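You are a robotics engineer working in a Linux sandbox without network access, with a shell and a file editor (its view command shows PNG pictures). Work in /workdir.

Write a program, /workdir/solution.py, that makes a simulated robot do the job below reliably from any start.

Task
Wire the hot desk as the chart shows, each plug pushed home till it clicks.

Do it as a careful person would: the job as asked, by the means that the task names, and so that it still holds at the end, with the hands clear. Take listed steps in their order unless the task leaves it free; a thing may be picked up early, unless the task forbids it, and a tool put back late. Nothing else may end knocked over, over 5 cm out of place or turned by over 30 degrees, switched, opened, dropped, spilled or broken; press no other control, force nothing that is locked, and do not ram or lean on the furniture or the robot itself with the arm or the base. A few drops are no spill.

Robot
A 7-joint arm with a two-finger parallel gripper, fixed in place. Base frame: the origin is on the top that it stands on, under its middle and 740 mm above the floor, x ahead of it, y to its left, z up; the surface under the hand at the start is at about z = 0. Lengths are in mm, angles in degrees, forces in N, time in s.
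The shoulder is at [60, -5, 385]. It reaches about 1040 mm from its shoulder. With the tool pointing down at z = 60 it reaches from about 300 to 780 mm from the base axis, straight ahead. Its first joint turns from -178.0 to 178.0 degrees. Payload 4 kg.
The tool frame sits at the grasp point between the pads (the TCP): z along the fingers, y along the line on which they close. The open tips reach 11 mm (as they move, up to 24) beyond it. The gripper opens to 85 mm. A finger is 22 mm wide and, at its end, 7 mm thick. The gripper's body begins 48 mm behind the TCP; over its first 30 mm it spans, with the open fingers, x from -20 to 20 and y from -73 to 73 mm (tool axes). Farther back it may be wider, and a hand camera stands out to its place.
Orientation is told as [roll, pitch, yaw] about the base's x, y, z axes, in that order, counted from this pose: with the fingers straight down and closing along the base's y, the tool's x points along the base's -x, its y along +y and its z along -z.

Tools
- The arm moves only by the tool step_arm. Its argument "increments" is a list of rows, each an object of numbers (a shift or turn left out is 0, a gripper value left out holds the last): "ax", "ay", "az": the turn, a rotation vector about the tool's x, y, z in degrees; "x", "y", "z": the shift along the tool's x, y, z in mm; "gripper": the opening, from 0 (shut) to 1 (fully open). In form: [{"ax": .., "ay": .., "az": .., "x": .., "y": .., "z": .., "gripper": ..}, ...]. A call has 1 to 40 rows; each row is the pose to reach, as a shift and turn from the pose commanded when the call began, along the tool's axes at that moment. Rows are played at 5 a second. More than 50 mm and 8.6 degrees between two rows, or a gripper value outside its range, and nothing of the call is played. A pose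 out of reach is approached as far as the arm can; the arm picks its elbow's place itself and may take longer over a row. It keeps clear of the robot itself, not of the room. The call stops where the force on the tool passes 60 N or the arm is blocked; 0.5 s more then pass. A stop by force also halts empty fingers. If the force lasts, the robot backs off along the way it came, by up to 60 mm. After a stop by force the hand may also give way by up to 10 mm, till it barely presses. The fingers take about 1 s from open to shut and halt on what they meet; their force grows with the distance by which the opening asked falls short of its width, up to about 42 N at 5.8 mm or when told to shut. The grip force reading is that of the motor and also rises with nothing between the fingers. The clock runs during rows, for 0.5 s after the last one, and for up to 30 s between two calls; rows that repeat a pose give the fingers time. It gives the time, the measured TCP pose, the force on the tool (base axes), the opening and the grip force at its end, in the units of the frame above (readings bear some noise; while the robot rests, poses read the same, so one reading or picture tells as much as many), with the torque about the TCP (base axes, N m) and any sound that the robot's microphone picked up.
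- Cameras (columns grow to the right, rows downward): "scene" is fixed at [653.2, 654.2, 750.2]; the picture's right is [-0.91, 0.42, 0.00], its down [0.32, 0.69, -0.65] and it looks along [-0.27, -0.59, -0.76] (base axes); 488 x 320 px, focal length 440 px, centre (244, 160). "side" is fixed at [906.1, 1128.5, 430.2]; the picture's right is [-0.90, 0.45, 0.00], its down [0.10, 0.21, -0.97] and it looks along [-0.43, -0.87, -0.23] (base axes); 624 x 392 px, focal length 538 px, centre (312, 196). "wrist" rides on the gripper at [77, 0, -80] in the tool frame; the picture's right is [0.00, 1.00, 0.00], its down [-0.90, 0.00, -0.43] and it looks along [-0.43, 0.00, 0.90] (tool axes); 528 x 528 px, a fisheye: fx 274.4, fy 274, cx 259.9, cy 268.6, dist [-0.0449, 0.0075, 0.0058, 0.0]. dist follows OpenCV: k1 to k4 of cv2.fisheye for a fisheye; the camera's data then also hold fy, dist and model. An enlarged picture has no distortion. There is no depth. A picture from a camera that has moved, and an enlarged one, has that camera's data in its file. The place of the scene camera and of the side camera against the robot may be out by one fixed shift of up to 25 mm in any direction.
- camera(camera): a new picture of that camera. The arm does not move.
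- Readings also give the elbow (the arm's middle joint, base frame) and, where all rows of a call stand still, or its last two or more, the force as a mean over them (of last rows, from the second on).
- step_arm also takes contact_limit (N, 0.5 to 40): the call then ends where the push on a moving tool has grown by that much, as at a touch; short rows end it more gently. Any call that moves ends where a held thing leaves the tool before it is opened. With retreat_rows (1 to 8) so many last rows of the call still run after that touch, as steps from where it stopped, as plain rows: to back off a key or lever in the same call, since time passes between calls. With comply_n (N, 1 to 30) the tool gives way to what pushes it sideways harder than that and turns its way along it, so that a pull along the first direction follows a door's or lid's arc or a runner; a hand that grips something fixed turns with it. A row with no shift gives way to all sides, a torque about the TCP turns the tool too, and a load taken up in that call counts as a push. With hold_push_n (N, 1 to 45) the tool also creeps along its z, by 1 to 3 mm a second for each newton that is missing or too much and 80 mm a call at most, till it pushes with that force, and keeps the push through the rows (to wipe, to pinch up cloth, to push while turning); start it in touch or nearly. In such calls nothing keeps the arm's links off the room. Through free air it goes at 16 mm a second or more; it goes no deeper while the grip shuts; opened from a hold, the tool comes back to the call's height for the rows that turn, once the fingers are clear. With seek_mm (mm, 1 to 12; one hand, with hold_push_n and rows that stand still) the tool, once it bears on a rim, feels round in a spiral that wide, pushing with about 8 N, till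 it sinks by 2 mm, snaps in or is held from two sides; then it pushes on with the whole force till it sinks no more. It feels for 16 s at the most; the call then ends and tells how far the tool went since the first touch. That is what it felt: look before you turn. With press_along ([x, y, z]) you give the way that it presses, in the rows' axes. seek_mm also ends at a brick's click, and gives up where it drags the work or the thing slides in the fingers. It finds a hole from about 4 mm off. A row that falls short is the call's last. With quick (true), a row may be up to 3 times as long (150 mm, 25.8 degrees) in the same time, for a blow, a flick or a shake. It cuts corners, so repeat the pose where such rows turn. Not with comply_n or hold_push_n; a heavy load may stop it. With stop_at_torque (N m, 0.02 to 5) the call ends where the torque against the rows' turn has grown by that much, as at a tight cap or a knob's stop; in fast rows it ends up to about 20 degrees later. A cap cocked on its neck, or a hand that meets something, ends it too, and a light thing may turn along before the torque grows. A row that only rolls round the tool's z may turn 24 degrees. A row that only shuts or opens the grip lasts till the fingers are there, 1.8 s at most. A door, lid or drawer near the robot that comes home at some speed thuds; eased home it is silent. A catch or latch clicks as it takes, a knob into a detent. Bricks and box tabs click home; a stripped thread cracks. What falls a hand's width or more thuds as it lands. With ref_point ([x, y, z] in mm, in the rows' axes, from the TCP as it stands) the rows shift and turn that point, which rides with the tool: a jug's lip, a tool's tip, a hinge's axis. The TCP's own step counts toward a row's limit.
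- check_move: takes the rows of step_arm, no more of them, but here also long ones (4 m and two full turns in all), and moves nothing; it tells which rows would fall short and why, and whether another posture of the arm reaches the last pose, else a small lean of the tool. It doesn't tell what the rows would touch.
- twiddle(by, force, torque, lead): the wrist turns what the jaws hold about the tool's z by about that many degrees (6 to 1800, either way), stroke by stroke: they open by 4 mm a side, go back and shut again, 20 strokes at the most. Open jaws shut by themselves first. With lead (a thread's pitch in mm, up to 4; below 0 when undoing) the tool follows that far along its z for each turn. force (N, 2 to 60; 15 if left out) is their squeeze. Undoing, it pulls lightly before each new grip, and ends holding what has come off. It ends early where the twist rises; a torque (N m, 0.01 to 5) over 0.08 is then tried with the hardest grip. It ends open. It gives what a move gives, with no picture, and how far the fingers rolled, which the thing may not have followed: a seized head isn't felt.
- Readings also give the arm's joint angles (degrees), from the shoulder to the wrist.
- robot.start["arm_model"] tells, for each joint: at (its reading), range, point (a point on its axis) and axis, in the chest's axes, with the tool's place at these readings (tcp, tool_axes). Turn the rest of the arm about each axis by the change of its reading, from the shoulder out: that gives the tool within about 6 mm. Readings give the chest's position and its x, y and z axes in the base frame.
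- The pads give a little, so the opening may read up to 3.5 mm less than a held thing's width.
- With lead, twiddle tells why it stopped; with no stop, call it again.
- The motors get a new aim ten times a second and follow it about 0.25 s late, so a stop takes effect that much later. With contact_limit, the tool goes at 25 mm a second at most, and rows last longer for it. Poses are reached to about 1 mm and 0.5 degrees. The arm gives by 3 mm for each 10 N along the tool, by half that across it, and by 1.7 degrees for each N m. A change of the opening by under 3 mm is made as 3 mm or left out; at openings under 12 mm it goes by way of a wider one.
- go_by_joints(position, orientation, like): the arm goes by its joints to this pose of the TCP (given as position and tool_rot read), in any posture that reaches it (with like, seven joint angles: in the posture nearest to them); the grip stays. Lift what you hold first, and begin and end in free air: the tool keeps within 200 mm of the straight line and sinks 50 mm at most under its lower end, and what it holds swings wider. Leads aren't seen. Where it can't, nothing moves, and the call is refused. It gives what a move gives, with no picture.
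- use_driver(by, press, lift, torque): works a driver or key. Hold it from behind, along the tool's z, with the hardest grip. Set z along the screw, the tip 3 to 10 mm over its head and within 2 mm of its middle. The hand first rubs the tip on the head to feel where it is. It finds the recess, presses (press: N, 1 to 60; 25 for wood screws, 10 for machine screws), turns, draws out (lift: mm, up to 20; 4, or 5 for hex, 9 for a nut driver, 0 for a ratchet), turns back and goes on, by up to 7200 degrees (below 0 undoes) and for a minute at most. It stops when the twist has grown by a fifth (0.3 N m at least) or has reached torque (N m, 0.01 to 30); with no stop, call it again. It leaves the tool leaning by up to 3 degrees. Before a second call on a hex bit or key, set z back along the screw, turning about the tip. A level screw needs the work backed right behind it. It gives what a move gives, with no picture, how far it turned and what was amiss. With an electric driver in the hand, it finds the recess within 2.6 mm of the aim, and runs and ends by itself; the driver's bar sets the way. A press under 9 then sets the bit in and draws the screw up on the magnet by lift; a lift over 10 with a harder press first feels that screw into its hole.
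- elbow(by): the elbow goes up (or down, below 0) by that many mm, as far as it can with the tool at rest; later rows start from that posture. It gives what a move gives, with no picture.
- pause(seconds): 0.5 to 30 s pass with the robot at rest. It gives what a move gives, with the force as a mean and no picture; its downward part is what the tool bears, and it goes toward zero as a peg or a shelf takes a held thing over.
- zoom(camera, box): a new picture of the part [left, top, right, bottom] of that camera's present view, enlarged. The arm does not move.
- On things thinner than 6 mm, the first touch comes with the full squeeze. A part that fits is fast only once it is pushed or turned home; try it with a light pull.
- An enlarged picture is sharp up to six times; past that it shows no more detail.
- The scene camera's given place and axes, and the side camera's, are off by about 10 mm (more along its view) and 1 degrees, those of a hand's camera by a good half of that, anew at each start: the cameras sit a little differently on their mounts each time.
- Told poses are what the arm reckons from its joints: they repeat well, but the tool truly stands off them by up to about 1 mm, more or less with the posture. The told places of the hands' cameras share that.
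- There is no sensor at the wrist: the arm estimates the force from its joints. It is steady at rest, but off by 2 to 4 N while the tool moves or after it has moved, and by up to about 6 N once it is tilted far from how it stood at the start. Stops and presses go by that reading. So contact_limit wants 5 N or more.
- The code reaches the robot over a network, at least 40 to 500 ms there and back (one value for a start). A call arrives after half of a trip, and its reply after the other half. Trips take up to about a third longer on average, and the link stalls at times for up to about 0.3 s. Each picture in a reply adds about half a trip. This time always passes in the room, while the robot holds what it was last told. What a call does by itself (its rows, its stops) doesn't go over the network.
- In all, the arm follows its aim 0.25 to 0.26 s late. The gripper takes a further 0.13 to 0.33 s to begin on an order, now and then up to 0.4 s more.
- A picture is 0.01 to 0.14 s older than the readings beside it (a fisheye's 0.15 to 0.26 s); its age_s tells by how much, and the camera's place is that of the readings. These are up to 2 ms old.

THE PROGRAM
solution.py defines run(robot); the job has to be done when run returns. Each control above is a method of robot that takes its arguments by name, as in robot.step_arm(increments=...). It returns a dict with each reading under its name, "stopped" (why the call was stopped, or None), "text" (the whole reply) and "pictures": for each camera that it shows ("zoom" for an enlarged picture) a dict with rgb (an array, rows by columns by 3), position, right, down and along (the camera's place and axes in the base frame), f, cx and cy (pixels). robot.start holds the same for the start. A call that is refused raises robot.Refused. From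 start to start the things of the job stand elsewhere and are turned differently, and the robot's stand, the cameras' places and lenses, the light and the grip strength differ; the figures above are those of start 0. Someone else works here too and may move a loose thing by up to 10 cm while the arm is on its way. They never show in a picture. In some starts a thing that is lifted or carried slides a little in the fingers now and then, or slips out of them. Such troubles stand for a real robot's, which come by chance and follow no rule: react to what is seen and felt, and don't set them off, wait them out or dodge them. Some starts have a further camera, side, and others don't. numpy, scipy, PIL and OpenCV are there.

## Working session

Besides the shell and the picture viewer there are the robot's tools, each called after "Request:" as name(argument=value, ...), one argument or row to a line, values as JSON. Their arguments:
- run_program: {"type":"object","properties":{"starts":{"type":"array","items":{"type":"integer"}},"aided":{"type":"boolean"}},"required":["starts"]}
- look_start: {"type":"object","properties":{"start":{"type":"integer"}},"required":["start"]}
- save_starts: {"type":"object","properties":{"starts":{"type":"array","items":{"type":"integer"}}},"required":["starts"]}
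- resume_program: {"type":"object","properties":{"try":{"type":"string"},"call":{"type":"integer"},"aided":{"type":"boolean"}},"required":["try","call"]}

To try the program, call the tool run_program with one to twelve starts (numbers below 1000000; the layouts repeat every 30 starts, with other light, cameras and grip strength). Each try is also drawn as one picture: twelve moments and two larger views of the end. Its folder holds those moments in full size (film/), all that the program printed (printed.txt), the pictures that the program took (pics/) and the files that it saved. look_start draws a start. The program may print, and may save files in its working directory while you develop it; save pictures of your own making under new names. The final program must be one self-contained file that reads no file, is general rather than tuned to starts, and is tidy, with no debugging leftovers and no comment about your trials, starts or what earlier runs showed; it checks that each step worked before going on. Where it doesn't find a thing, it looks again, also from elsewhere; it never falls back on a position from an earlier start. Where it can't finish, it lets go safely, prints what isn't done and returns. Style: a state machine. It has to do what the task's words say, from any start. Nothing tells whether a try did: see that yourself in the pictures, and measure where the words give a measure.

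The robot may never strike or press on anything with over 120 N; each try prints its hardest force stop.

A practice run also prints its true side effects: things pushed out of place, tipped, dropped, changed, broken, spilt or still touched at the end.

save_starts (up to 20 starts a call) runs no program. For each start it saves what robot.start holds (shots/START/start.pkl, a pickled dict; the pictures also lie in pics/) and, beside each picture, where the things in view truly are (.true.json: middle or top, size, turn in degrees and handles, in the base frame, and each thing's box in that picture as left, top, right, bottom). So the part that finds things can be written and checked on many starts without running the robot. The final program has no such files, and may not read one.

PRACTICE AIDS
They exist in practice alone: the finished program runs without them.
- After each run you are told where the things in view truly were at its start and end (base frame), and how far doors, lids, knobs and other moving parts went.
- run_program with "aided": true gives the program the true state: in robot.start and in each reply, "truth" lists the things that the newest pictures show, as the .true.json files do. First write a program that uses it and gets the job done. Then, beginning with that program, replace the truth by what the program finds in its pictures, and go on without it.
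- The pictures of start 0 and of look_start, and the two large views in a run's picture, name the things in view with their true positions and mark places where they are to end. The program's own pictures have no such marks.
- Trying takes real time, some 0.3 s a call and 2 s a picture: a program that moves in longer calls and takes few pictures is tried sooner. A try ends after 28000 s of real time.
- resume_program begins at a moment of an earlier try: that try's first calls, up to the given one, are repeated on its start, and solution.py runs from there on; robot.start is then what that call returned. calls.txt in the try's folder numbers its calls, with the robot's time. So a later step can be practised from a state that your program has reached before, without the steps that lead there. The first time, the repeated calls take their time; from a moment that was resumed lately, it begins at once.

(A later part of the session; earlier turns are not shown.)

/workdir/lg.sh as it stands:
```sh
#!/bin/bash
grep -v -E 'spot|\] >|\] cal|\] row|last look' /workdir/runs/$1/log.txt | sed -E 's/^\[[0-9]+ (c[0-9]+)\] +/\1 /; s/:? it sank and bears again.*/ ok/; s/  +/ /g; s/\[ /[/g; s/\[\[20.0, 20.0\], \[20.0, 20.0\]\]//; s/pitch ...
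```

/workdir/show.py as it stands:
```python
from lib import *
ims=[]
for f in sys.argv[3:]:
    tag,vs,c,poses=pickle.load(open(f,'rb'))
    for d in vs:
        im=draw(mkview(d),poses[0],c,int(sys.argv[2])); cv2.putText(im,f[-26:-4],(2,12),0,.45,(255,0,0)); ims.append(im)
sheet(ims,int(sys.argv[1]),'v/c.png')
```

```bash
cd /workdir && cat src/d_plugs.py src/c_sockets.py
```

```text
# ------------------------------------------------------------------ finding the plugs
# A plug's frame sits in the middle of its body: x towards the tip, y across, z through it.

# The mix of red, green and blue that rises most from the surroundings to each colour.
CONTRAST = {"blue": (-1.0, 0.0, 1.0), "yellow": (1.0, 0.0, -1.2),
            "white": (0.33, 0.34, 0.33), "black": (-0.33, -0.34, -0.33)}
HEADINGS = np.arange(0, 360, 7.5)
SPAN = np.arange(-55.0, 55.1, 0.5)
BODY, NOSE, BOOT = range(3)


def likeness_maps(rgb, per_mm, valid):
    """For each colour of lead, how much each pixel of a plan view of the desk is like it."""
    shade = np.log(cv2.GaussianBlur(rgb, (0, 0), 0.5 * per_mm) + 5)
    shade = shade - np.median(shade[valid], axis=0)
    tint = shade[..., 0] - shade[..., 2]
    plain = valid & (np.abs(tint) < 0.25)
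    grey = shade.mean(axis=2)
    step = max(1, round(3 * per_mm))
    ground = ndimage.median_filter(np.where(plain, grey, 0)[::step, ::step], 15, mode="reflect")
    grey = grey - cv2.resize(ground, grey.shape[::-1], interpolation=cv2.INTER_LINEAR)

    def ramp(value, low, high):
        return (np.clip((value - low) / (high - low), 0, 1) * valid).astype(np.float32)

    colourless = 1 - ramp(np.abs(tint), 0.25, 0.5)
    return {"blue": ramp(-tint, 0.3, 0.8), "yellow": ramp(tint, 0.4, 1.0),
            "white": ramp(grey, 0.06, 0.24) * colourless,
            "black": ramp(-grey, 0.4, 0.8) * colourless}


@lru_cache(maxsize=None)
def plug_filters(kind):
    """For each heading, two filters (1 mm pixels): for a plug's body and for what is round it."""
    x, y = np.meshgrid(np.arange(-32, 33), np.arange(-32, 33))
    c, s = np.cos(np.radians(HEADINGS))[:, None], np.sin(np.radians(HEADINGS))[:, None]
    along, across = c * x.ravel() + s * y.ravel(), np.abs(c * y.ravel() - s * x.ravel())
    end, side = kind.body[0] / 2, kind.body[1] / 2

    def zone(back, front, inner, outer):
        depth = np.min([along - back, front - along, across - inner, outer - across], axis=0)
        weights = np.clip(0.5 + depth, 0, 1)
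        return (weights / weights.sum(axis=1, keepdims=True)).astype(np.float32).T

    boot, ahead = zone(-end - 15, -end - 1, -1, 2), zone(end + 3, end + 15, -1, side)
    flanks = zone(-end, end, side + 2, side + 5) + zone(-end - 14, -end - 3, 6, side + 3)
    return zone(-end + 1, end - 1, -1, side - 0.7), 0.3 * (boot - flanks - ahead)


def spot_plugs(likeness, kind):
    """Plug-shaped patches in a 1 mm likeness map: (score, column, row, heading), best first."""
    solid = (cv2.blur(likeness, (9, 9)) > 0.6) & (cv2.blur(likeness, (45, 45)) < 0.5)
    spots = 2 * np.argwhere(solid[::2, ::2])[:4000]
    patches = sliding_window_view(np.pad(likeness, 32), (65, 65))[tuple(spots.T)]
    body, around = (patches.reshape(len(spots), 65 * 65) @ bank for bank in plug_filters(kind))
    scores = 0.7 * body + around
    found = []
    for i in np.argsort(-scores.max(axis=1)):
        (y, x), k = spots[i], scores[i].argmax()
        if scores[i, k] > 0.6 and all(np.hypot(x - X, y - Y) > 18 for _, X, Y, _ in found):
            found.append((scores[i, k], x, y, HEADINGS[k]))
    return found


def clutter_round(maps, colour, column, row, heading):
    """How much of the room that the fingers need round a plug is taken by other leads."""
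    width = kind_of(colour).body[1]
    spots = lattice(pose((column, row, 0), turn([0, 0, heading])),
                    np.arange(-14.0, 15), np.arange(-width / 2 - 12, width / 2 + 13))
    others = np.max([likeness for name, likeness in maps.items() if name != colour], axis=0)
    return ndimage.map_coordinates(others, [spots[..., 1], spots[..., 0]], order=1).mean()


def free_widths(maps, kind):
    """The free width left and right of a plug: up to any cord, and up to any thick thing.

    The maps cover SPAN by SPAN, in the plug's frame.  Black close beside it is its shadow.
    """
    step = SPAN[1] - SPAN[0]
    side = kind.body[1] / 2
    maps = {**maps, "black": maps["black"] * (np.abs(SPAN) > side + 5)[:, None]}

    def opened(mm):
        disc = cv2.getStructuringElement(cv2.MORPH_ELLIPSE, (int(mm / step) | 1,) * 2)
        return np.max([cv2.morphologyEx(m, cv2.MORPH_OPEN, disc) for m in maps.values()], axis=0) > 0.6

    def widths(taken, back, front):
        beside = taken[:, (SPAN > back) & (SPAN < front)].any(axis=1)
        return [(sign * SPAN[beside & (sign * SPAN > side + 2)] - side).min(initial=20.0)
                for sign in (1, -1)]

    return widths(opened(2.5), -11, 4), widths(opened(8), -18, 9)


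@lru_cache(maxsize=None)
def plug_parts(kind):
    """The body, the nose and the boot, each as balls (middles, radius) whose hull it is."""
    (length, width, thickness), r = kind.body, kind.rounding
    end = length / 2

    def block(xs, y, z):
        return np.array(list(product(xs, (-y, y), (-z, z))))

    def ring(x, radius):
        return [(x, *radius * level(angle)[:2]) for angle in range(0, 360, 15)]

    body = block((r - end, end - r), width / 2 - r, thickness / 2 - r), r
    tip, y, z = end + kind.nose[0], kind.nose[1] / 2, kind.nose[2] / 2
    if y == z:
        nose = np.array(ring(end, y) + ring(tip - kind.chamfer, y))
    else:
        inset = kind.chamfer / 2
        nose = np.vstack([block((end, tip - kind.chamfer), y, z), block((tip,), y - inset, z - inset)])
    boot = np.array(ring(-end, BOOT_RADII[0]) + ring(-end - BOOT_LENGTH, BOOT_RADII[1]))
    return body, (nose, 0.0), (boot, 0.0)


def outline(view, T, kind):
    """Short stretches of a plug's outline: their middles, normals, radii and parts."""
    parts = plug_parts(kind)
    scale = view.focal[0] / np.linalg.norm(T[:3, 3] - view.eye)
    pixels = [view.pixels(place_in(T, points)).astype(np.float32) for points, _ in parts]
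    hulls = [cv2.convexHull(uv, returnPoints=False)[:, 0] for uv in pixels]
    end = kind.body[0] / 2
    from_front = place_in(inverse(T), view.eye)[0] > end
    covers = {BODY: (NOSE, BOOT) if from_front else (BOOT,), NOSE: (BODY,), BOOT: (BODY,)}
    stretches = []

    def add(part, point, normal):
        radius = parts[part][1]
        spot = tuple(map(float, view.pixels(place_in(T, point)) + radius * scale * normal))
        if all(cv2.pointPolygonTest(pixels[k][hulls[k]], spot, True) < -(parts[k][1] + 0.9) * scale
               for k in covers[part]):
            stretches.append((*point, *normal, radius, part))

    for part, ((points, _), uv, hull) in enumerate(zip(parts, pixels, hulls)):
        sides = uv[np.roll(hull, -1)] - uv[hull]
        normals = unit(sides)[:, ::-1] * [1, -1]
        for k, (a, b) in enumerate(zip(points[hull], points[np.roll(hull, -1)])):
            count = int(np.linalg.norm(sides[k]) / scale / 2.6)
            for t in (np.arange(count) + 0.5) / max(count, 1):
                if part == NOSE and from_front and a[0] == b[0] == end:
                    stretches.append((*a + t * (b - a), *-normals[k], 0.0, BODY))
                elif part != BOOT or a[0] != b[0]:
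                    add(part, a + t * (b - a), normals[k])
            if part == BODY and normals[k] @ normals[k - 1] < 0.85:
                for t in (0.1, 0.5, 0.9):
                    add(part, a, unit(t * normals[k] + (1 - t) * normals[k - 1]))
    stretches = np.array(stretches)
    return stretches[:, :3], stretches[:, 3:5], stretches[:, 5], stretches[:, 6].astype(int)


def outline_pixels(view, T, points, normals, radii):
    """Where stretches of the outline show, and the picture's scale there in pixels per mm."""
    points = place_in(T, points)
    scale = view.focal[0] / ((points - view.eye) @ view.pose[:3, 2])
    return view.pixels(points) + (radii * scale)[:, None] * normals, scale


def find_edges(view, contrast, middles, normals, scale, parts, reach):
    """The likeliest edge across each stretch: how far out it lies (mm), and how strong it is.

    With no contrast given, the plug may be lighter or darker than what is behind it.
    """
    step = 0.1
    out = np.arange(-reach - 0.8, reach + 0.85, step)
    aside = np.linspace(-0.8, 0.8, 7)
    tangents = normals[:, ::-1] * [1, -1]
    offsets = (out[None, :, None, None] * normals[:, None, None]
               + aside[None, None, :, None] * tangents[:, None, None])
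    uv = (middles[:, None, None] + scale[:, None, None, None] * offsets - 0.5).astype(np.float32)
    uv = uv.reshape(len(middles), -1, 2)
    rgb = cv2.remap(view.rgb.astype(np.float32), uv[..., 0], uv[..., 1], cv2.INTER_LINEAR,
                    borderMode=cv2.BORDER_REPLICATE)
    rgb = rgb.reshape(len(middles), len(out), len(aside), 3).mean(axis=2)
    slope = -ndimage.gaussian_filter1d(rgb, 2.0, axis=1, order=1) / step
    either = np.abs(slope.mean(axis=2))
    slope = either if contrast is None else np.where(parts[:, None] == NOSE, either, slope @ contrast)
    peak = (slope >= np.roll(slope, 1, axis=1)) & (slope > np.roll(slope, -1, axis=1))
    merit = slope * (peak & (np.abs(out) <= reach)) * np.exp(-0.7 * (out / reach) ** 2)
    index = np.clip(merit.argmax(axis=1), 1, len(out) - 2)
    a, b, c = (slope[np.arange(len(index)), index + k] for k in (-1, 0, 1))
    fine = np.clip(0.5 * (a - c) / np.minimum(a - 2 * b + c, -1e-6), -1, 1)
    strength = np.where(merit.max(axis=1) > 0, b, 0) / (rgb.mean(axis=(1, 2)) + 10)
    return out[index] + step * fine, np.clip((strength - 0.06) / 0.2, 0, 1)


def resting(T, kind):
    """A plug's pose, let down until it touches the desk."""
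    lowest = min(place_in(T, points)[:, 2].min() - radius for points, radius in plug_parts(kind))
    return shifted(T, -lowest * UP)


def fit_plug(views, colour, guess, spread, reach=3.0, floor=-np.inf, on_desk=False):
    """Fit a plug's outline to the edges in pictures: its pose, and the share that fits.

    The spread tells how far the guess may be out, along and about the plug's axes.  The
    pictures may be out by a percent in scale, and all but the last by a small shift.
    What lies under the floor's height is hidden.
    """
    kind = kind_of(colour)
    prior = np.diag(1 / np.square([*spread, 1.0, *[0.3] * (2 * len(views) - 2)]))
    x = np.zeros(len(prior))
    contrast = None if guess[2, 3] > 20 and colour in ("white", "black") else CONTRAST[colour]

    def moved(x):
        T = guess @ pose(x[:3], turn(x[3:6]))
        return resting(T, kind) if on_desk else T

    def shown(x, T, k, stretches):
        points, normals, radii = stretches
        middles, scale = outline_pixels(views[k], T, points * (1 + x[6] / 100), normals, radii)
        return middles + scale[:, None] * np.r_[x, 0, 0][7 + 2 * k:9 + 2 * k], scale

    def misses(x):
        T, result = moved(x), []
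        for k, (stretches, found, _) in enumerate(edges):
            middles, scale = shown(x, T, k, stretches)
            result.append(((found - middles) * stretches[1]).sum(axis=1) / scale)
        return np.concatenate(result)

    for width in (reach, reach, reach / 2, 1.0, 0.7, 0.5):
        T, edges = moved(x), []
        for k, view in enumerate(views):
            stretches = outline(view, T, kind)
            above = place_in(T, stretches[0])[:, 2] > floor
            points, normals, radii, parts = (values[above] for values in stretches)
            middles, scale = shown(x, T, k, (points, normals, radii))
            out, weight = find_edges(view, contrast, middles, normals, scale, parts, width)
            weight = weight * view.shows(place_in(T, points), 8) * np.where(parts == BOOT, 0.5, 1)
            edges.append(((points, normals, radii), middles + (out * scale)[:, None] * normals, weight))
        weights, blur = np.concatenate([edge[-1] for edge in edges]), width / 5
        for _ in range(4):
            miss = misses(x)
            slopes = np.array([(misses(x + d) - miss) / 0.05 for d in 0.05 * np.eye(len(x))]).T
            trust = weights / (1 + (miss / blur) ** 2) / blur ** 2
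            x = x - np.linalg.solve(slopes.T * trust @ slopes + prior,
                                    slopes.T * trust @ miss + prior @ x)
    return moved(x), float(np.mean((np.abs(misses(x)) < 0.3) & (weights > 0.15)))


def best_fit(fits, tolerance):
    """The first of the fits that is about as good as the best."""
    best = max(share for _, share in fits)
    return next(fit for fit in fits if fit[1] >= best - tolerance)


def fit_lying(views, colour, guess):
    """Fit a plug on or near the desk; it may be rolled, and its cord may tilt it or lift it."""
    kind, spread = kind_of(colour), (3, 3, 4, 15, 10, 5)
    guesses = [resting(guess @ pose((along, 0, 0), turn([roll, 0, 0])), kind)
               for roll in (0, 30, -30, 60, -60, 90) for along in (0, -7)]
    guesses += [shifted(guess @ pose(axes=turn([0, 25, 0])), up * UP) for up in (6, 14)]
    T, share = best_fit([fit_plug(views, colour, T, spread, 4.0) for T in guesses], 0.03)
    over_desk = T[2, 3] - resting(T, kind)[2, 3]
    rests = fit_plug(views, colour, T, spread, 3.0, on_desk=True)
    return rests if over_desk < 2 else best_fit([rests, (T, share)], 0.03)


def fit_held(view, colour, hold):
    """How far a held plug has slid along its axis, and the share of its outline that fits."""
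    expected = view.hand @ hold
    T, share = best_fit([fit_plug([view], colour, expected @ pose((slid, 0, 0)),
                                  (3, 0.4, 0.4, 1, 1, 1), 2.0)
                         for slid in (0, 3, -3, 6, -6, 9, -9)], 0.08)
    return (inverse(expected) @ T)[0, 3], share

# ------------------------------------------------------------------ finding the sockets

def clear_of_hand(view, points):
    """Which points show in the part of the hand camera's field that the fingers leave free."""
    ray = unit((points - view.eye) @ view.hand[:3, :3])
    return view.shows(points) & (ray[..., 0] > -0.52 * np.hypot(ray[..., 0], ray[..., 2]))


def plate_likeness(rgb):
    """How much each pixel of a 2 mm plan view looks like a dark hole in a bright plate."""
    grey = np.log(rgb.min(axis=2) + 12)

    def ring(radius):
        angles = np.arange(12) * np.pi / 6
        return np.sort([ndimage.shift(grey, (radius * np.sin(a), radius * np.cos(a)), order=1,
                                      mode="nearest") for a in angles], axis=0)

    plate, device = ring(4.5), ring(9.0)
    return np.clip(np.minimum(plate[1] - grey, plate.mean(axis=0) - device[7]), 0, 0.3)


def find_row(views):
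    """The likeliest frame of the row of sockets in overview pictures, and its score (0 to 1)."""
    xs, ys = np.arange(100.0, 1050, 2), np.arange(-450.0, 750, 2)
    points = lattice(pose((0, 0, 35)), xs, ys)
    likeness = np.max([plate_likeness(view.colours(points)) * clear_of_hand(view, points)
                       for view in views], axis=0)
    likeness = cv2.GaussianBlur(ndimage.grey_dilation(likeness, size=3), (0, 0), 1.0)
    peaks = np.argwhere((likeness == ndimage.maximum_filter(likeness, 5)) & (likeness > 0.05))
    along = np.array([port.along for port in PORTS.values()]) / 2
    angles = np.radians(np.arange(0, 360, 0.5))[:, None]
    best = (0.0, None)
    for (y, x), anchor in product(peaks, along[[2, 5]]):
        X, Y = x + np.cos(angles) * (along - anchor), y + np.sin(angles) * (along - anchor)
        scores = ndimage.map_coordinates(likeness, [Y, X], order=1)[:, 1:].mean(axis=1) / 0.3
        i = scores.argmax()
        if scores[i] > best[0]:
            origin = (xs[0] + 2 * X[i, 0], ys[0] + 2 * Y[i, 0], 0)
            best = (scores[i], frame(origin, level(np.degrees(angles[i, 0])), UP))
    return best


def socket_pattern(name, per_mm):
    """What a socket looks like from above: a dark hole in a bright plate."""
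    kind = PORTS[name].kind
    half = np.array(PLATE) / 2 + 2
    x, y = np.meshgrid(*[np.arange(-round(h * per_mm), round(h * per_mm) + 1) / per_mm
                         for h in half])

    def inside(size):
        return np.minimum(size[0] / 2 - np.abs(x), size[1] / 2 - np.abs(y))

    hole = HOLES[kind][0] / 2 - np.hypot(x, y) if kind == "barrel" else inside(HOLES[kind])
    device = {"light": 0.92, "panel": 0.55}.get(name.split()[0], 0.15)
    shade = device + (1 - device) * np.clip(0.5 + inside(PLATE) / 0.5, 0, 1)
    return (shade - 0.9 * np.clip(0.5 + hole / 0.9, 0, 1)).astype(np.float32)


def find_socket(view, name, near, search):
    """Where a socket's middle shows in the plane of the pose near, or None."""
    per_mm = 4
    pattern = socket_pattern(name, per_mm)
    reach = int(search * per_mm)
    xs, ys = [np.arange(-(n // 2) - reach, n // 2 + reach + 1) / per_mm for n in pattern.shape[::-1]]
    points = lattice(near, xs, ys)
    grey = view.colours(points).mean(axis=2)
    match = cv2.matchTemplate(grey, pattern, cv2.TM_CCOEFF_NORMED)
    y, x = np.unravel_index(match.argmax(), match.shape)
    patch = points[y:y + pattern.shape[0]:6, x:x + pattern.shape[1]:6]
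    on_border = not (0 < x < 2 * reach and 0 < y < 2 * reach)
    if match[y, x] < 0.85 or on_border or not clear_of_hand(view, patch).all():
        return None
    fine = [0.5 * (a - c) / (a - 2 * b + c)
            for a, b, c in (match[y, x - 1:x + 2], match[y - 1:y + 2, x])]
    return place_in(near, [(x + fine[0] - reach) / per_mm, (y + fine[1] - reach) / per_mm, 0])


def camera_drift(hands, eyes):
    """The fixed shift by which the camera's told places stand off the hand's readings."""
    terms = np.vstack([np.hstack([T[:3, :3], np.eye(3)]) for T in hands])
    small = np.diag([0, 0, 0, 1, 1, 1]) * len(hands) / 100
    return np.linalg.solve(terms.T @ terms + small, terms.T @ (eyes - hands[:, :3, 3]).ravel())[3:]


def adjust(sightings, row):
    """Fit the camera's drift and mount and the row's frame to sightings of the sockets.

    A sighting is (socket's name, number of the look, hand's pose, camera's told place, told
    direction).  At each look the hand may stand a little off its readings.
    Also returns by how much the rays miss the sockets.
    """
    names, looks, hands, eyes, rays = (np.array(column) for column in zip(*sightings))
    looks = np.unique(looks, return_inverse=True)[1]
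    axes = hands[:, :3, :3]
    drift = camera_drift(hands, eyes)
    eyes = np.einsum("nji,nj->ni", axes, eyes - drift - hands[:, :3, 3])
    rays = np.einsum("nji,nj->ni", axes, rays)
    sockets = [(PORTS[name].along, 0, PORTS[name].height) for name in names]
    spread = np.r_[5, 5, 5, 0.4, 0.4, 0.4, 100, 100, 0.4, 10,
                   np.tile([0.5, 0.5, 0.5, 0.03, 0.03, 0.03], looks.max() + 1)]

    def unpack(x):
        R = turn(x[3:6])
        error = pose(x[:3] + eyes.mean(axis=0) - R @ eyes.mean(axis=0), R)
        return error, row @ pose(x[6:9], turn([0, 0, x[9]]))

    def misses(x):
        error, fitted = unpack(x)
        off = x[10:].reshape(-1, 6)[looks]
        seen = np.einsum("nji,nj->ni", turn(off[:, 3:]) @ axes,
                         place_in(fitted, sockets) - hands[:, :3, 3] - off[:, :3])
        return np.cross(seen - place_in(error, eyes), rays @ error[:3, :3].T)

    def residuals(x):
        return np.r_[np.arcsinh(misses(x).ravel() / 0.3) * 2, x / spread]

    x = least_squares(residuals, np.zeros(len(spread))).x
    return (drift, *unpack(x), np.linalg.norm(misses(x), axis=1))


def sight_sockets(view, row, look, search):
    """The sightings of all the sockets that show in a picture."""
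    sightings = []
    for name, port in PORTS.items():
        near = row @ pose((port.along, 0, port.height))
        place = find_socket(view, name, near, search) if view.shows(near[:3, 3]) else None
        if place is not None:
            ray = view.told[:3, :3] @ view.pose[:3, :3].T @ unit(place - view.eye)
            sightings.append((name, look, view.hand, view.told[:3, 3], ray))
    return sightings
```

```bash
cd /workdir && ls runs | tail -20; ./lg.sh 020_start1 150
```

```text
014_start21
015_start21
016_start0
016_start21
017_start0
017_start21
017_start3
018_start21
019_start1
019_start12
019_start2
019_start3
019_start4
019_start5
019_start6
019_start8
020_start1
020_start12
020_start5
020_start6
c39 drift [0.4 -0.9 0.5] miss 0.0 0.1 row [285.2 384.9 0.3] -0.0
c44 no plan False yellow [628 -46.] 8
c44 no plan False black [98 -62.] -180
c57 inspect white 0.9 [266.6 305.3 5.3]  [-0.2 -3.1] 
c57 plan white ('light USB', True) [-0.8 0.1 -0.5] [16 74 -20 80 -14 72 149.]
c72 hold 16.0 0.6 0.2 TRUE [-0.3 -0.1 -0.6] tilt 90 exp 90
c81 hold 16.0 0.7 -0.8 TRUE [-0.3 -0.3 -0.1] tilt 1 exp 1
c83 light light USB 2.9 [-0.0 0.3]
c84 in 2.8 [-0.0 0.3] 
c85 push 16 0 5.1 [] [0.0 0.3 ] [-0.1 -0.7 13.9]
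c86 push 22 0 9.4 ['snap'] [0.1 0.2] [0.2 -3.4 20.1]
c97 no plan False yellow [630 -46.] 8
c110 inspect white 0.9 [560.4 259.6 7.4]  [-13.9 0.2] [[2.5, 20.0], [20.0, 20.0]]
c110 plan white ('dock USB', True) [0.5 -0.4 -0.7] [55 62 6 92 59 44 -139.]
c125 hold 16.0 0.6 2.8 TRUE [1.9 0.1 -0.1] tilt 81 exp 76
c135 hold 16.0 0.7 0.4 TRUE [-0.2 0.4 -0.3] tilt 5 exp 0
c137 light dock USB 3.1 [0.0 -0.6]
c138 in 3.3 [0.0 -0.6] 
c139 push 16 0 5.4 [] [-0.0 -0.8] [-2.0 -2.9 14.5]
c140 push 22 0 10.0 ['snap'] [0.1 -1.0] [-3.1 -2.6 19.8 ]
c150 no plan False yellow [628 -46.] 8
c150 no plan False yellow [234 -118.] -165
c150 no plan False black [98 -62.] -180
c160 inspect black 0.9 [785.9 301.0 6.6]  [-3.4 -0.4] [[11.5, 20.0], [20.0, 20.0]]
c160 plan black ('panel POWER', True) [0.7 -0.0 -0.6] [27 71 -15 79 117 43 -136.]
c173 hold 12.2 0.8 0.3 TRUE [-0.5 -0.3 -0.3] tilt 88 exp 87
c183 hold 12.2 0.8 -0.3 TRUE [-0.7 -0 -0.1] tilt 1 exp 0
c185 light panel POWER 3.6 [-0 -0.2]
c186 in 3.6 [-0 -0.2] 
c187 push 16 0 6.4 [] [-0.3 0.0] [-3.3 -2.8 14.4]
c188 push 22 0 10.5 ['snap'] [-0.0 0.1] [-5.2 -4.9 20.2]
c198 no plan False black [50 -68.] -173
c198 no plan False yellow [628 -46.] 8
c198 no plan False yellow [234 -118.] -165
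c211 inspect black 0.9 [334.9 318.1 6.1]  [-0.5 -0.5] 
c211 plan black (None, False) [-0.0 -0.0 -1 ] [47 48 -0 108 -6 28 146.]
c226 hold 12.2 0.6 -0.3 TRUE [-1.1 -0.2 0.1] tilt 90 exp 89
!! c253 inspect: the black plug is no longer there
c269 no plan False yellow [628 -46.] 15
c269 no plan False yellow [236 -118.] -165
c282 inspect yellow 0.9 [915.0 338.9 6.6 ]  [-0.5 0.0] 
c282 plan yellow (None, False) [0.5 0.6 -0.5] [14 85 10 41 89 -34 -91.]
c294 hold 15.7 0.7 6.0 TRUE [5.6 -1.1 0.8] tilt 91 exp 93
c329 inspect yellow 0.9 [847.7 274.8 6.5]  [-0.1 0.0] 
c329 plan yellow ('panel SPARE', False) [0.8 0.0 -0.5] [18 75 -20 75 132 39 -134.]
c345 hold 14.7 0.5 -0.3 TRUE [-0.4 0.5 -0 ] tilt 90 exp 90
c356 hold 14.7 0.7 -0.5 TRUE [-0.3 0.3 -0.4] tilt 1 exp 0
c358 light panel SPARE 5.0 [0.0 -0.1]
c359 in 5.7 [-0.0 0.0] 
c370 inspect yellow 0.3 [686.4 385.0 64.1]  [-86.2 -3.7] 
!! c370 inspect: the yellow plug does not show clearly
c383 inspect yellow 0.4 [686.7 384.9 65.3]  [-85.8 -4.0] 
!! c383 inspect: the yellow plug does not show clearly
c395 inspect yellow 0.5 [686.7 384.5 69.5]  [-82.0 -4.3] 
c395 plan yellow ('phone LINE', True) [0.4 -0.0 -0.9 ] [42 61 -0 65 32 42 120.]
!! c403 take: the yellow plug has moved
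c415 inspect yellow 0.6 [687.0 383.9 70.7]  [-79.2 -4.3 ] 
c415 plan yellow ('phone LINE', True) [0.4 -0.1 -0.8] [43 63 0 61 33 47 120.]
!! c423 take: the yellow plug has moved
c435 inspect yellow 0.6 [687.1 383.4 71.1]  [-78.7 -4.3] 
c435 plan yellow ('phone LINE', True) [0.4 -0.1 -0.8] [43 63 -0 60 33 48 121.]
!! c446 take: the yellow plug has moved
c466 inspect yellow 0.9 [435.3 273.0 7.2]  [-3.9 -0.3] [[20.0, 9.5], [20.0, 20.0]]
c466 plan yellow ('panel PHONE', False) [-0.4 -0.3 -0.7] [48 81 35 44 151 -100 16.]
c477 hold 14.7 0.7 -0.2 TRUE [-0.5 0.1 0.1] tilt 87 exp 86
c485 hold 14.7 0.7 0.0 TRUE [-0 0 -0.2] tilt 1 exp 0
c487 light panel PHONE 5.1 [-0.0 -0.4 ]
c488 in 7.4 [0.1 -0.3 ] 
c495 inspect yellow 1.0 [635.6 385.3 58.7]  [-89.7 0.0] 
c495 plan yellow ('phone LINE', True) [0.5 -0 -0.8] [45 56 -0 85 51 27 91.]
c506 hold 12.8 0.7 -0.3 TRUE [-0.5 0.2 0.3] tilt 0 exp 0
c513 hold 12.8 0.7 -0.2 TRUE [-0 -0.4 -0.1] tilt 1 exp 0
c515 light phone LINE 8.0 [0.3 0.3]
c516 in 8.4 [0.3 0.3 ] 
c517 push 16 0 9.1 [] [0.2 0.1] [-8.6 -5.6 14.4]
c518 push 22 0 14.6 ['snap'] [0.7 -0.0] [-11.2 -6.5 19.4]
c527 inspect yellow 0.1 [686.6 383.4 71.4]  [-78.7 -4.2] 
!! c527 inspect: the yellow plug does not show clearly
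c558 inspect black 0.9 [361.2 256.8 6.0]  [-0.2 0.0] [[9.5, 20.0], [20.0, 20.0]]
c558 plan black ('dock POWER', True) [-0.7 -0.3 -0.5] [22 88 -39 42 -158 -110 -26.]
c570 hold 12.2 0.6 0.4 TRUE [0.3 0 -0.1] tilt 90 exp 90
c580 hold 12.2 0.8 0.3 TRUE [0.1 0.2 -0.1] tilt 1 exp 0
c582 light dock POWER 3.4 [-0.2 0.1]
c583 in 4.5 [-0.1 -0.0] 
c584 push 16 0 6.0 [] [-0.1 -0.0] [-1.0 -1.5 14.4]
c585 push 22 0 10.3 ['snap'] [-0.2 -0.0] [-1.4 -3.1 20.0]
c620 inspect blue 0.9 [298.2 254.7 6.7 ]  [-0.8 -0.4] 
c620 plan blue ('dock DATA', True) [-0.7 0.1 -0.5] [30 73 15 79 142 -85 -6.]
c632 hold 14.7 0.7 0.1 TRUE [0.2 0.5 -0.6] tilt 90 exp 89
c642 hold 14.7 0.7 0.3 TRUE [-0.1 -0.2 0 ] tilt 1 exp 0
c644 light dock DATA 6.6 [0.2 -0.1]
c645 in 7.7 [0.3 -0.0] 
c646 push 16 0 8.9 [] [0.0 -0.0] [-1.4 -2.3 14.7 ]
c647 push 22 0 13.3 ['snap'] [0.2 0.0] [-4.3 -4.6 20.2]
c678 inspect blue 0.9 [649.0 213.7 6.6]  [-0.5 -0.0] 
c678 plan blue ('panel DATA', True) [0.3 -0.6 -0.6] [45 77 5 54 43 71 -129.]
c691 hold 14.7 0.7 0.6 TRUE [0.7 0.5 -0.4] tilt 90 exp 90
c699 hold 14.7 0.7 0.4 TRUE [0.6 0.4 0 ] tilt 1 exp 0
c701 light panel DATA 7.1 [0.1 -0.2]
c702 in 7.6 [0.2 -0.3] 
c703 push 16 0 9.0 [] [-0.1 -0.0] [-3.8 -1.7 14.7]
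c704 push 22 0 13.3 ['snap'] [0.3 -0.2] [-6.5 -5.0 20.1]
!! c723 survey: no loose plug is in sight
!! c738 survey: no loose plug is in sight
!! c753 survey: no loose plug is in sight
!! c753 Not done: yellow lead at panel PHONE
```

```bash
cd /workdir && ls runs/020_start1 | head -80; python3 show.py 4 380 $(ls runs/020_start1/d*_inspect.pkl | sed -n '8,15p')
```

```text
calls.txt
d001_inspect.pkl
d002_last.pkl
d003_hold.pkl
d004_hold.pkl
d005_inspect.pkl
d006_last.pkl
d007_hold.pkl
d008_hold.pkl
d009_inspect.pkl
d010_last.pkl
d011_hold.pkl
d012_hold.pkl
d013_inspect.pkl
d014_last.pkl
d015_hold.pkl
d016_inspect.pkl
d017_last.pkl
d018_hold.pkl
d019_inspect.pkl
d020_last.pkl
d021_hold.pkl
d022_hold.pkl
d023_inspect.pkl
d024_inspect.pkl
d025_inspect.pkl
d026_last.pkl
d027_inspect.pkl
d028_last.pkl
d029_inspect.pkl
d030_last.pkl
d031_inspect.pkl
d032_last.pkl
d033_hold.pkl
d034_hold.pkl
d035_inspect.pkl
d036_last.pkl
d037_hold.pkl
d038_hold.pkl
d039_inspect.pkl
d040_inspect.pkl
d041_last.pkl
d042_hold.pkl
d043_hold.pkl
d044_inspect.pkl
d045_last.pkl
d046_hold.pkl
d047_hold.pkl
d048_inspect.pkl
d049_last.pkl
d050_hold.pkl
d051_hold.pkl
film
film.png
log.txt
pics
printed.txt
s145.pkl
s193.pkl
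s232.pkl
s254.pkl
s302.pkl
s39.pkl
s528.pkl
s590.pkl
s652.pkl
s709.pkl
s724.pkl
s739.pkl
s90.pkl
solution.py
```

View /workdir/v/c.png

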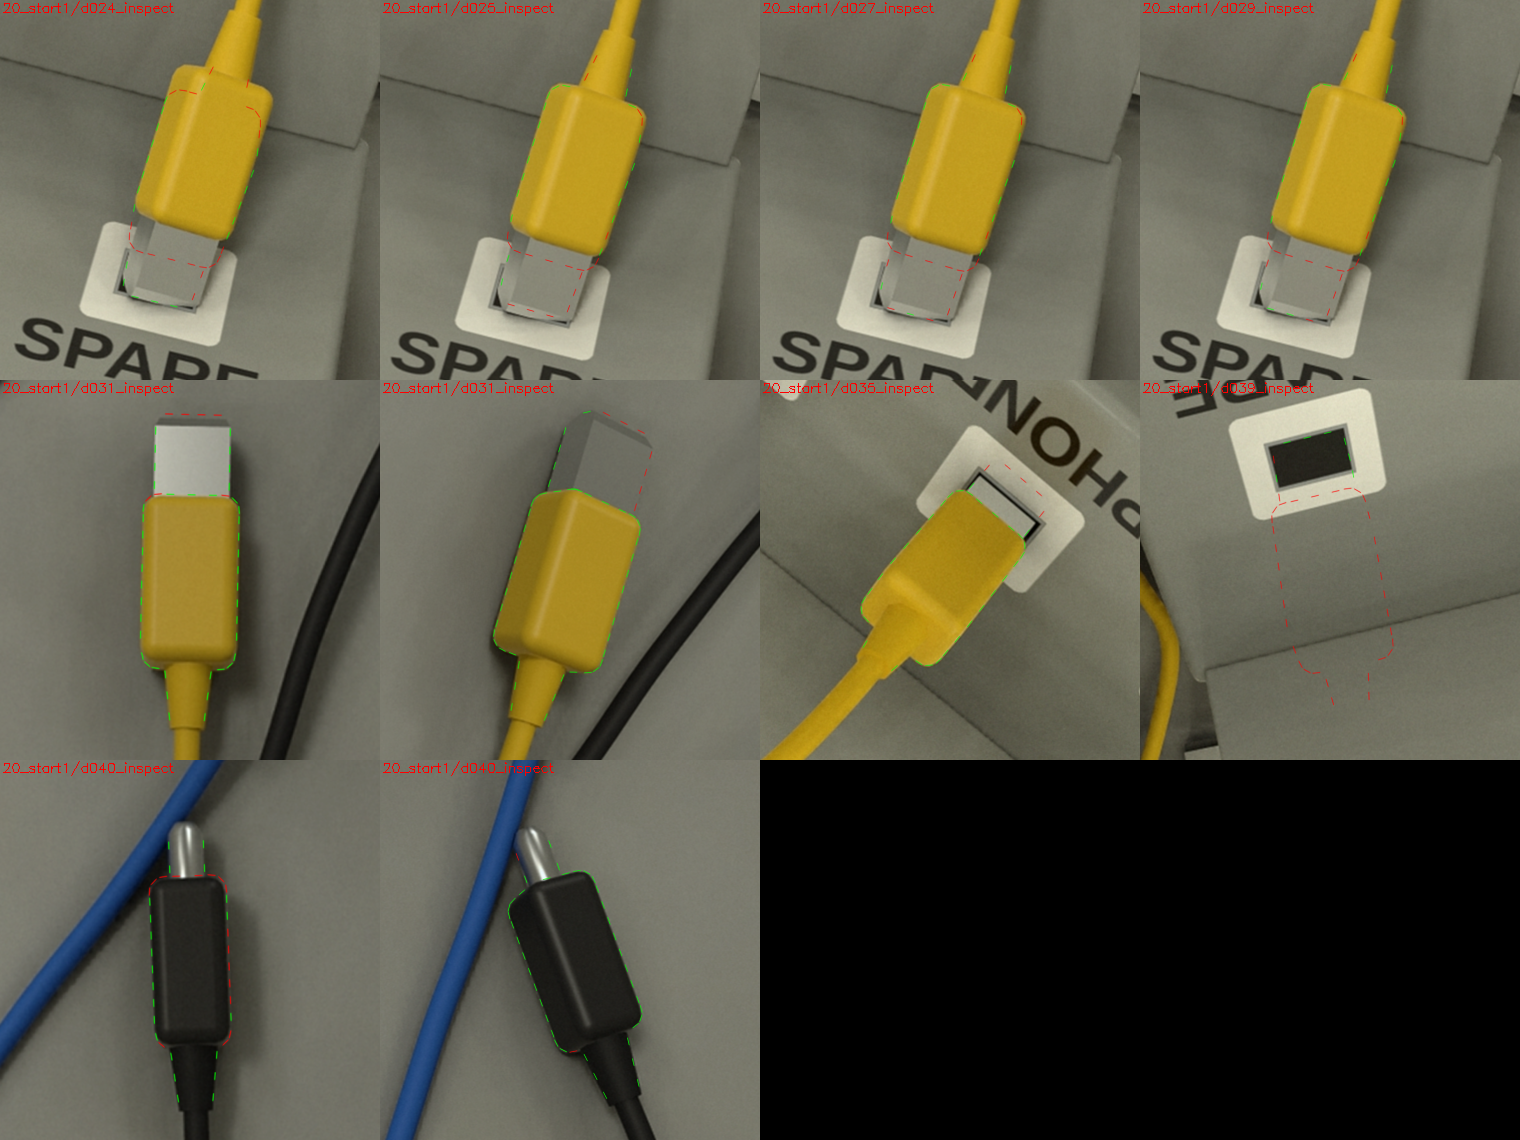

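```bash
cd /workdir && ./lg.sh 020_start5 130 | grep -v -E ' (light|in|push) ' ; echo; ./lg.sh 020_start6 130 | grep -v -E ' (light|in|push) '; grep -n -i 'stopped\|force' runs/020_start6/calls.txt | grep -v 'contact' | head; nproc
```

```text
c42 drift [-0.2 0.6 0.6] miss 0.0 0.1 row [284.4 383.9 -0.0] 0.1
c62 inspect yellow 0.9 [902.6 219.9 6.5]  [-0.1 0.3] 
c62 plan yellow ('panel SPARE', False) [0.8 -0.0 -0.5] [17 78 -15 63 118 34 -126.]
c77 hold 14.7 0.7 0.7 TRUE [1.5 -0.4 0.1] tilt 90 exp 90
c88 hold 15.3 0.7 0.8 TRUE [0.4 0.4 -0.5] tilt 1 exp 0
c101 inspect yellow 1.0 [684.3 384.8 58.4]  [-89.7 0.2 ] 
c101 plan yellow ('phone LINE', True) [0.5 0 -0.8] [41 59 0 76 44 28 103.]
c113 hold 12.9 0.8 0.2 TRUE [-0.1 1.5 0.3] tilt 1 exp 0
c119 hold 12.9 0.8 0.1 TRUE [-0.7 0.9 -0.4] tilt 0 exp 0
c134 no plan False yellow [300 -92.] -128
c144 inspect yellow 0.9 [585.4 292.7 10.9]  [-16.8 -0.0] 
c144 plan yellow (None, False) [0.1 0.1 -0.9] [30 55 6 88 -20 28 -143.]
c156 hold 14.7 0.7 -0.1 TRUE [-0.8 0.2 0.5] tilt 73 exp 73
c178 inspect yellow 0.9 [606.1 234.0 7.4]  [-5.0 0.5] 
c178 plan yellow ('panel PHONE', True) [0.0 -0.6 -0.7] [44 83 5 35 29 90 -132.]
c194 hold 14.7 0.8 -0.2 TRUE [0.7 0.4 0.1] tilt 86 exp 85
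c202 hold 14.7 0.6 0.5 TRUE [-0.3 0.2 0 ] tilt 1 exp 0
c228 inspect black 0.9 [882.5 309.8 6.1]  [-0.6 0.9] 
c228 plan black ('panel POWER', True) [0.7 -0.0 -0.6] [28 77 -5 53 80 26 -97.]
!! c241 take: the fingers met something beside the plug
c249 no plan False black [196 -58.] -180
c262 inspect white 0.9 [299.3 228.1 5.1]  [-0.2 1.0] 
c262 plan white ('light USB', True) [-0.8 0.0 -0.5] [9 76 -25 76 0 81 150.]
c278 hold 15.9 0.7 0.4 TRUE [0 -0.3 -0.3] tilt 90 exp 90
c287 hold 15.9 0.6 0.5 TRUE [0.1 0.1 0.2] tilt 1 exp 0
c314 inspect white 0.9 [541.3 271.5 5.7]  [-2.4 -3.2] 
c314 plan white ('dock USB', True) [0.5 -0.4 -0.7 ] [59 65 5 88 56 51 -144.]
c329 hold 15.9 0.7 0.2 TRUE [0.2 -0.1 -0.5] tilt 88 exp 88
c338 hold 15.9 0.6 -0.1 TRUE [0.1 0.4 -0.6] tilt 0 exp 0
c357 no plan False black [196 -58.] -180
c369 inspect blue 0.9 [759.9 119.2 6.5]  [-0.2 -0.0] 
c369 plan blue ('panel DATA', True) [0.8 0.0 -0.5] [25 68 15 106 -7 -45 -16.]
c387 hold 14.7 0.7 0.1 TRUE [0.6 -0.2 -0.4] tilt 90 exp 90
c398 hold 15.3 0.8 0.7 TRUE [0.3 0 -0.7] tilt 1 exp 0
c421 inspect blue 0.9 [423.1 186.0 7.5]  [0.0 89.9] 
c421 plan blue ('dock DATA', True) [-0.2 -0.7 -0.5] [41 81 -10 52 -151 -101 14.]
c442 hold 12.9 0.7 0.1 TRUE [-0.1 0 0.2] tilt 90 exp 90
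c452 hold 12.9 0.7 0.2 TRUE [-0.8 -0.7 0 ] tilt 1 exp 0
c462 heard pop step_arm
c469 seen dock DATA None 0.0 -0.8
c473 seen dock DATA 0 1.0 -0.1
c474 seen dock USB None 0.9 1.6
c475 seen panel DATA None 0.9 0.2
c478 seen panel PHONE 0 1.0 -0.6
c481 seen phone LINE 0 1.0 -0.7
c499 inspect white 0.9 [379.5 280.6 8.0]  [-0.5 39.8] 
c499 plan white (None, False) [0.1 0.3 -0.9] [50 49 27 130 -111 35 69.]
c511 opening 0.0 16.0
!! c511 take: the fingers did not close on the white plug alone
c528 no plan False black [198 -60.] -180
c541 inspect white 0.9 [381.8 287.3 8.0]  [-0.5 39.9] 
c541 plan white (None, False) [0.0 0.3 -0.9] [50 49 27 128 -108 35 68.]
c553 opening 0.0 16.0
!! c553 take: the fingers did not close on the white plug alone
c570 no plan False black [196 -58.] -180
c582 inspect black 0.9 [882.7 309.6 6.1]  [-0.6 -0.7] 
c582 plan black ('panel POWER', True) [0.7 -0.0 -0.6] [27 77 -5 53 80 26 -97.]
!! c595 take: the fingers met something beside the plug
c612 no plan False black [196 -58.] -180
c623 inspect black 0.9 [481.3 325.6 6.1]  [-0.4 -1.0] 
c623 plan black (None, False) [-0.0 0 -1 ] [36 56 0 83 -4 44 145.]
c640 hold 12.0 0.8 0.0 TRUE [-1.4 0 0.1] tilt 90 exp 90
c673 inspect black 0.9 [843.5 312.0 6.2]  [-0.7 1.1] 
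c673 plan black ('panel POWER', True) [0.8 0.0 -0.5] [19 75 -20 73 132 36 -132.]
c688 hold 12.0 0.7 -0.0 TRUE [1.6 0.2 0.2] tilt 90 exp 89
c699 hold 12.0 0.6 0.6 TRUE [0.5 -0.3 -1.2] tilt 1 exp 0
c732 inspect black 0.9 [366.1 238.4 6.1]  [0.1 -2.0] 
c732 plan black ('dock POWER', True) [-0.5 -0.5 -0.5] [36 85 -15 41 -165 -110 -3.]
c751 hold 12.0 0.7 -0.0 TRUE [-0.7 0.7 0.2] tilt 90 exp 90
c760 hold 12.0 0.7 -0.1 TRUE [-1.1 -0 -0.6] tilt 1 exp 0
c777 no plan False white [96 -86.] 15
c788 inspect white 0.9 [381.8 299.3 6.1]  [-0.0 12.4] 
c788 plan white (None, False) [0.0 0.1 -0.9] [17 51 -33 117 -113 -23 91.]
c804 hold 16.5 0.6 -0.5 TRUE [1.3 0.4 -0.1] tilt 90 exp 90
c826 inspect white 0.8 [327.3 272.8 6.4]  [0.4 -15.6] 
c826 plan white ('light USB', True) [0.7 -0.2 -0.5] [60 79 -42 119 -89 -97 -2.]
c839 opening 18.9 16.0
!! c839 take: the fingers did not close on the white plug alone
!! c841 inspect: no free way for the arm
c871 inspect white 0.8 [327.2 273.1 6.4]  [0.7 -14.8] 
c871 plan white ('light USB', True) [0.8 -0.2 -0.5] [61 79 -42 119 -89 -97 -3.]
c884 opening 18.9 16.0
!! c884 take: the fingers did not close on the white plug alone
!! c887 drag: no free way for the arm
c916 inspect white 0.8 [327.2 272.7 6.4]  [0.3 -15.5] 
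c916 plan white ('light USB', True) [0.7 -0.2 -0.5] [63 76 -38 119 -90 -92 -2.]
c932 hold 16.8 0.5 -0.3 TRUE [0.6 0.7 0 ] tilt 90 exp 90
c942 hold 16.8 0.6 0.3 TRUE [0.3 0.7 -0.8] tilt 1 exp 0
c958 seen dock POWER None 0.8 5.6
c959 seen dock DATA None 1.0 0.6
c962 seen dock USB 0 0.7 1.3
c963 seen panel POWER None 0.9 -0.4
c966 seen panel DATA 0 1.0 -0.5
c967 seen panel PHONE None 0.9 -0.3
c971 seen phone LINE 0 1.0 -0.9
c981 inspect black 0.9 [359.6 385.5 49.7]  [-87.4 0.2] 
c981 plan black ('dock POWER', True) [0.0 0.4 -0.8] [46 45 14 122 -98 32 -33.]
c990 heard pop step_arm
c992 hold 12.0 0.6 -0.5 TRUE [-2.2 0.3 1.8] tilt 4 exp 7
c998 hold 12.0 0.7 -0.4 TRUE [-1.9 0.4 1.1] tilt 3 exp 0
c1010 seen dock POWER None 0.8 -1.5
c1011 seen dock DATA None 1.0 -0.4
c1012 seen dock USB None 0.8 1.3
c1015 seen panel POWER 0 1.0 -0.6
c1016 seen panel DATA None 1.0 -0.5
c1017 seen panel PHONE None 1.0 -0.3
c1020 seen phone LINE 0 1.0 -1.3
!! c1022 All plugs are home.

c39 drift [0.3 0.9 0.5] miss 0.0 0.1 row [671.6 197.5 0.0] -135.0
c57 inspect yellow 0.9 [475.9 160.9 6.7]  [-0.8 0.6] 
c57 plan yellow ('panel DATA', False) [-0.8 -0.0 -0.5] [9 77 26 138 53 -94 10.]
c74 hold 15.1 0.7 0.4 TRUE [-0.2 0.2 -0.3] tilt 90 exp 89
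c85 hold 14.8 0.7 0.7 TRUE [0.7 -0 -0.8] tilt 1 exp 0
c95 inspect yellow 1.0 [459.5 -14.8 58.4]  [-89.7 -0.0] 
c95 plan yellow ('panel PHONE', True) [0.5 -0.0 -0.8] [12 55 -0 85 17 66 22.]
c105 hold 13.3 0.7 0.0 TRUE [-0.2 0.1 -0.1] tilt 0 exp 0
c110 hold 13.3 0.7 -0.1 TRUE [0.1 0 -0.3] tilt 0 exp 0
c134 inspect yellow 0.9 [208.5 -154.1 6.6]  [0.1 1.4] 
c134 plan yellow ('panel DATA', False) [0.7 -0.0 -0.6] [-27 72 -40 123 65 76 149.]
c149 hold 14.8 0.6 0.1 TRUE [-0.4 -0.1 -0.8] tilt 90 exp 90
c159 hold 15.1 0.7 -0.3 TRUE [-0.5 0.4 -0.7] tilt 1 exp 0
c169 inspect yellow 1.0 [459.5 -14.3 58.3]  [-89.6 0.2] 
c169 plan yellow ('phone LINE', True) [0.2 0 -0.9] [7 46 0 101 13 46 27.]
c182 hold 12.8 0.7 0.6 TRUE [-0.4 -0.4 0 ] tilt 0 exp 1
c188 hold 12.8 0.8 0.2 TRUE [-0.4 0.5 0.3] tilt 0 exp 0
c213 inspect black 0.9 [597.0 238.4 6.1]  [0.1 -2.0] 
c213 plan black ('dock POWER', True) [-0.8 -0.0 -0.5] [34 77 37 122 -144 86 154.]
c228 hold 11.9 0.7 -0.3 TRUE [-0.5 -0.6 -0.5] tilt 90 exp 90
c239 hold 11.9 0.6 0.1 TRUE [-0.5 0.2 -0.8] tilt 0 exp 0
c255 no plan False black [372 -52.] -8
c255 no plan True black [372 -52.] -8
c264 drag touch 11.9 [-1.2 -0.8 0.2]
c282 inspect black 0.9 [342.5 -4.3 6.1]  [-0.5 -0.6] 
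c282 plan black ('panel POWER', True) [0.6 -0.2 -0.7] [-18 73 -47 93 45 83 152.]
c297 hold 11.9 0.6 0.1 TRUE [-0.9 0.4 -0 ] tilt 90 exp 89
c306 hold 11.9 0.7 -0.1 TRUE [-1.2 0.2 -0.1] tilt 1 exp 0
c332 inspect white 0.9 [545.7 377.7 5.1]  [-0.3 1.0] 
c332 plan white ('light USB', True) [-0.8 -0.1 -0.5] [50 74 34 120 -150 77 152.]
c345 hold 15.9 0.8 0.5 TRUE [0.5 -0.1 -0.3] tilt 90 exp 90
c357 hold 15.9 0.7 -0.1 TRUE [-0.5 0.2 -0.7] tilt 1 exp 0
c381 inspect white 0.9 [399.6 86.3 5.2]  [0.1 1.9] 
c381 plan white ('dock USB', True) [0.5 -0.5 -0.6] [-5 77 -30 66 18 91 157.]
c393 hold 15.9 0.8 -0.3 TRUE [-0.5 0.3 -0.8] tilt 90 exp 90
c401 hold 15.9 0.7 -0.8 TRUE [-0.7 0.5 -0.4] tilt 0 exp 0
c417 no plan False blue [522 -222.] 8
c417 no plan False blue [126 -282.] -172
c429 inspect blue 0.9 [144.9 -14.9 6.6]  [-0.4 0.3] 
c429 plan blue (None, False) [0.8 -0.0 -0.5] [13 69 -20 121 -148 -55 -25.]
c440 hold 15.1 0.6 0.3 TRUE [-0.1 0 0 ] tilt 90 exp 89
c462 inspect blue 0.9 [196.7 -7.7 6.5]  [0.0 0.6] 
c462 plan blue ('panel DATA', True) [0.8 0 -0.5] [8 72 -29 113 39 69 152.]
c477 hold 14.8 0.7 -0.2 TRUE [-0.7 0.6 -0.4] tilt 90 exp 90
c489 hold 14.8 0.7 -0.4 TRUE [-0.9 0.2 -0.6] tilt 1 exp 0
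c515 inspect blue 0.9 [419.7 256.4 6.7]  [-0.9 0.3] 
c515 plan blue ('dock DATA', True) [-0.1 -0.8 -0.5] [-4 70 -10 87 -39 63 152.]
c531 hold 15.1 0.7 0.0 TRUE [-0.9 0.4 -0.1] tilt 90 exp 89
c539 hold 15.1 0.7 -0.1 TRUE [-0.4 0.5 -0.2] tilt 1 exp 0
c551 seen dock POWER None 0.9 -0.3
c552 seen dock DATA None 1.0 -0.3
c553 seen dock USB None 0.9 -0.6
c554 seen panel POWER None 0.9 -0.3
c557 seen panel DATA 0 1.0 -0.3
c558 seen panel PHONE None 0.9 -0.1
c562 seen phone LINE -0.5 1.0 0.1
!! c565 All plugs are home.
2
```

```bash
cd /workdir && head -3 runs/020_start6/calls.txt | cut -c1-300; grep -n -i 'stop' runs/020_start6/calls.txt | cut -c1-250 | head -20; echo; sed -n '236,244p;458,464p;506,513p' runs/020_start5/calls.txt | cut -c1-220
```

```text
1 1.4 s step_arm
2 5.4 s go_by_joints
3 8.3 s go_by_joints

236 499.8 s step_arm
237 501.1 s step_arm
238 502.6 s pause
239 503.0 s zoom
240 505.8 s step_arm
241 508.1 s step_arm
242 511.6 s step_arm
243 516.4 s step_arm
244 520.9 s go_by_joints
458 1010.6 s step_arm
459 1014.1 s step_arm
460 1016.5 s step_arm
461 1019.4 s step_arm
462 1020.9 s go_by_joints
463 1024.2 s go_by_joints
464 1027.8 s go_by_joints
506 1103.3 s step_arm
507 1104.8 s pause
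508 1105.2 s zoom
509 1108.4 s step_arm
510 1110.7 s step_arm
511 1113.2 s step_arm
512 1116.7 s step_arm
513 1121.2 s step_arm
```

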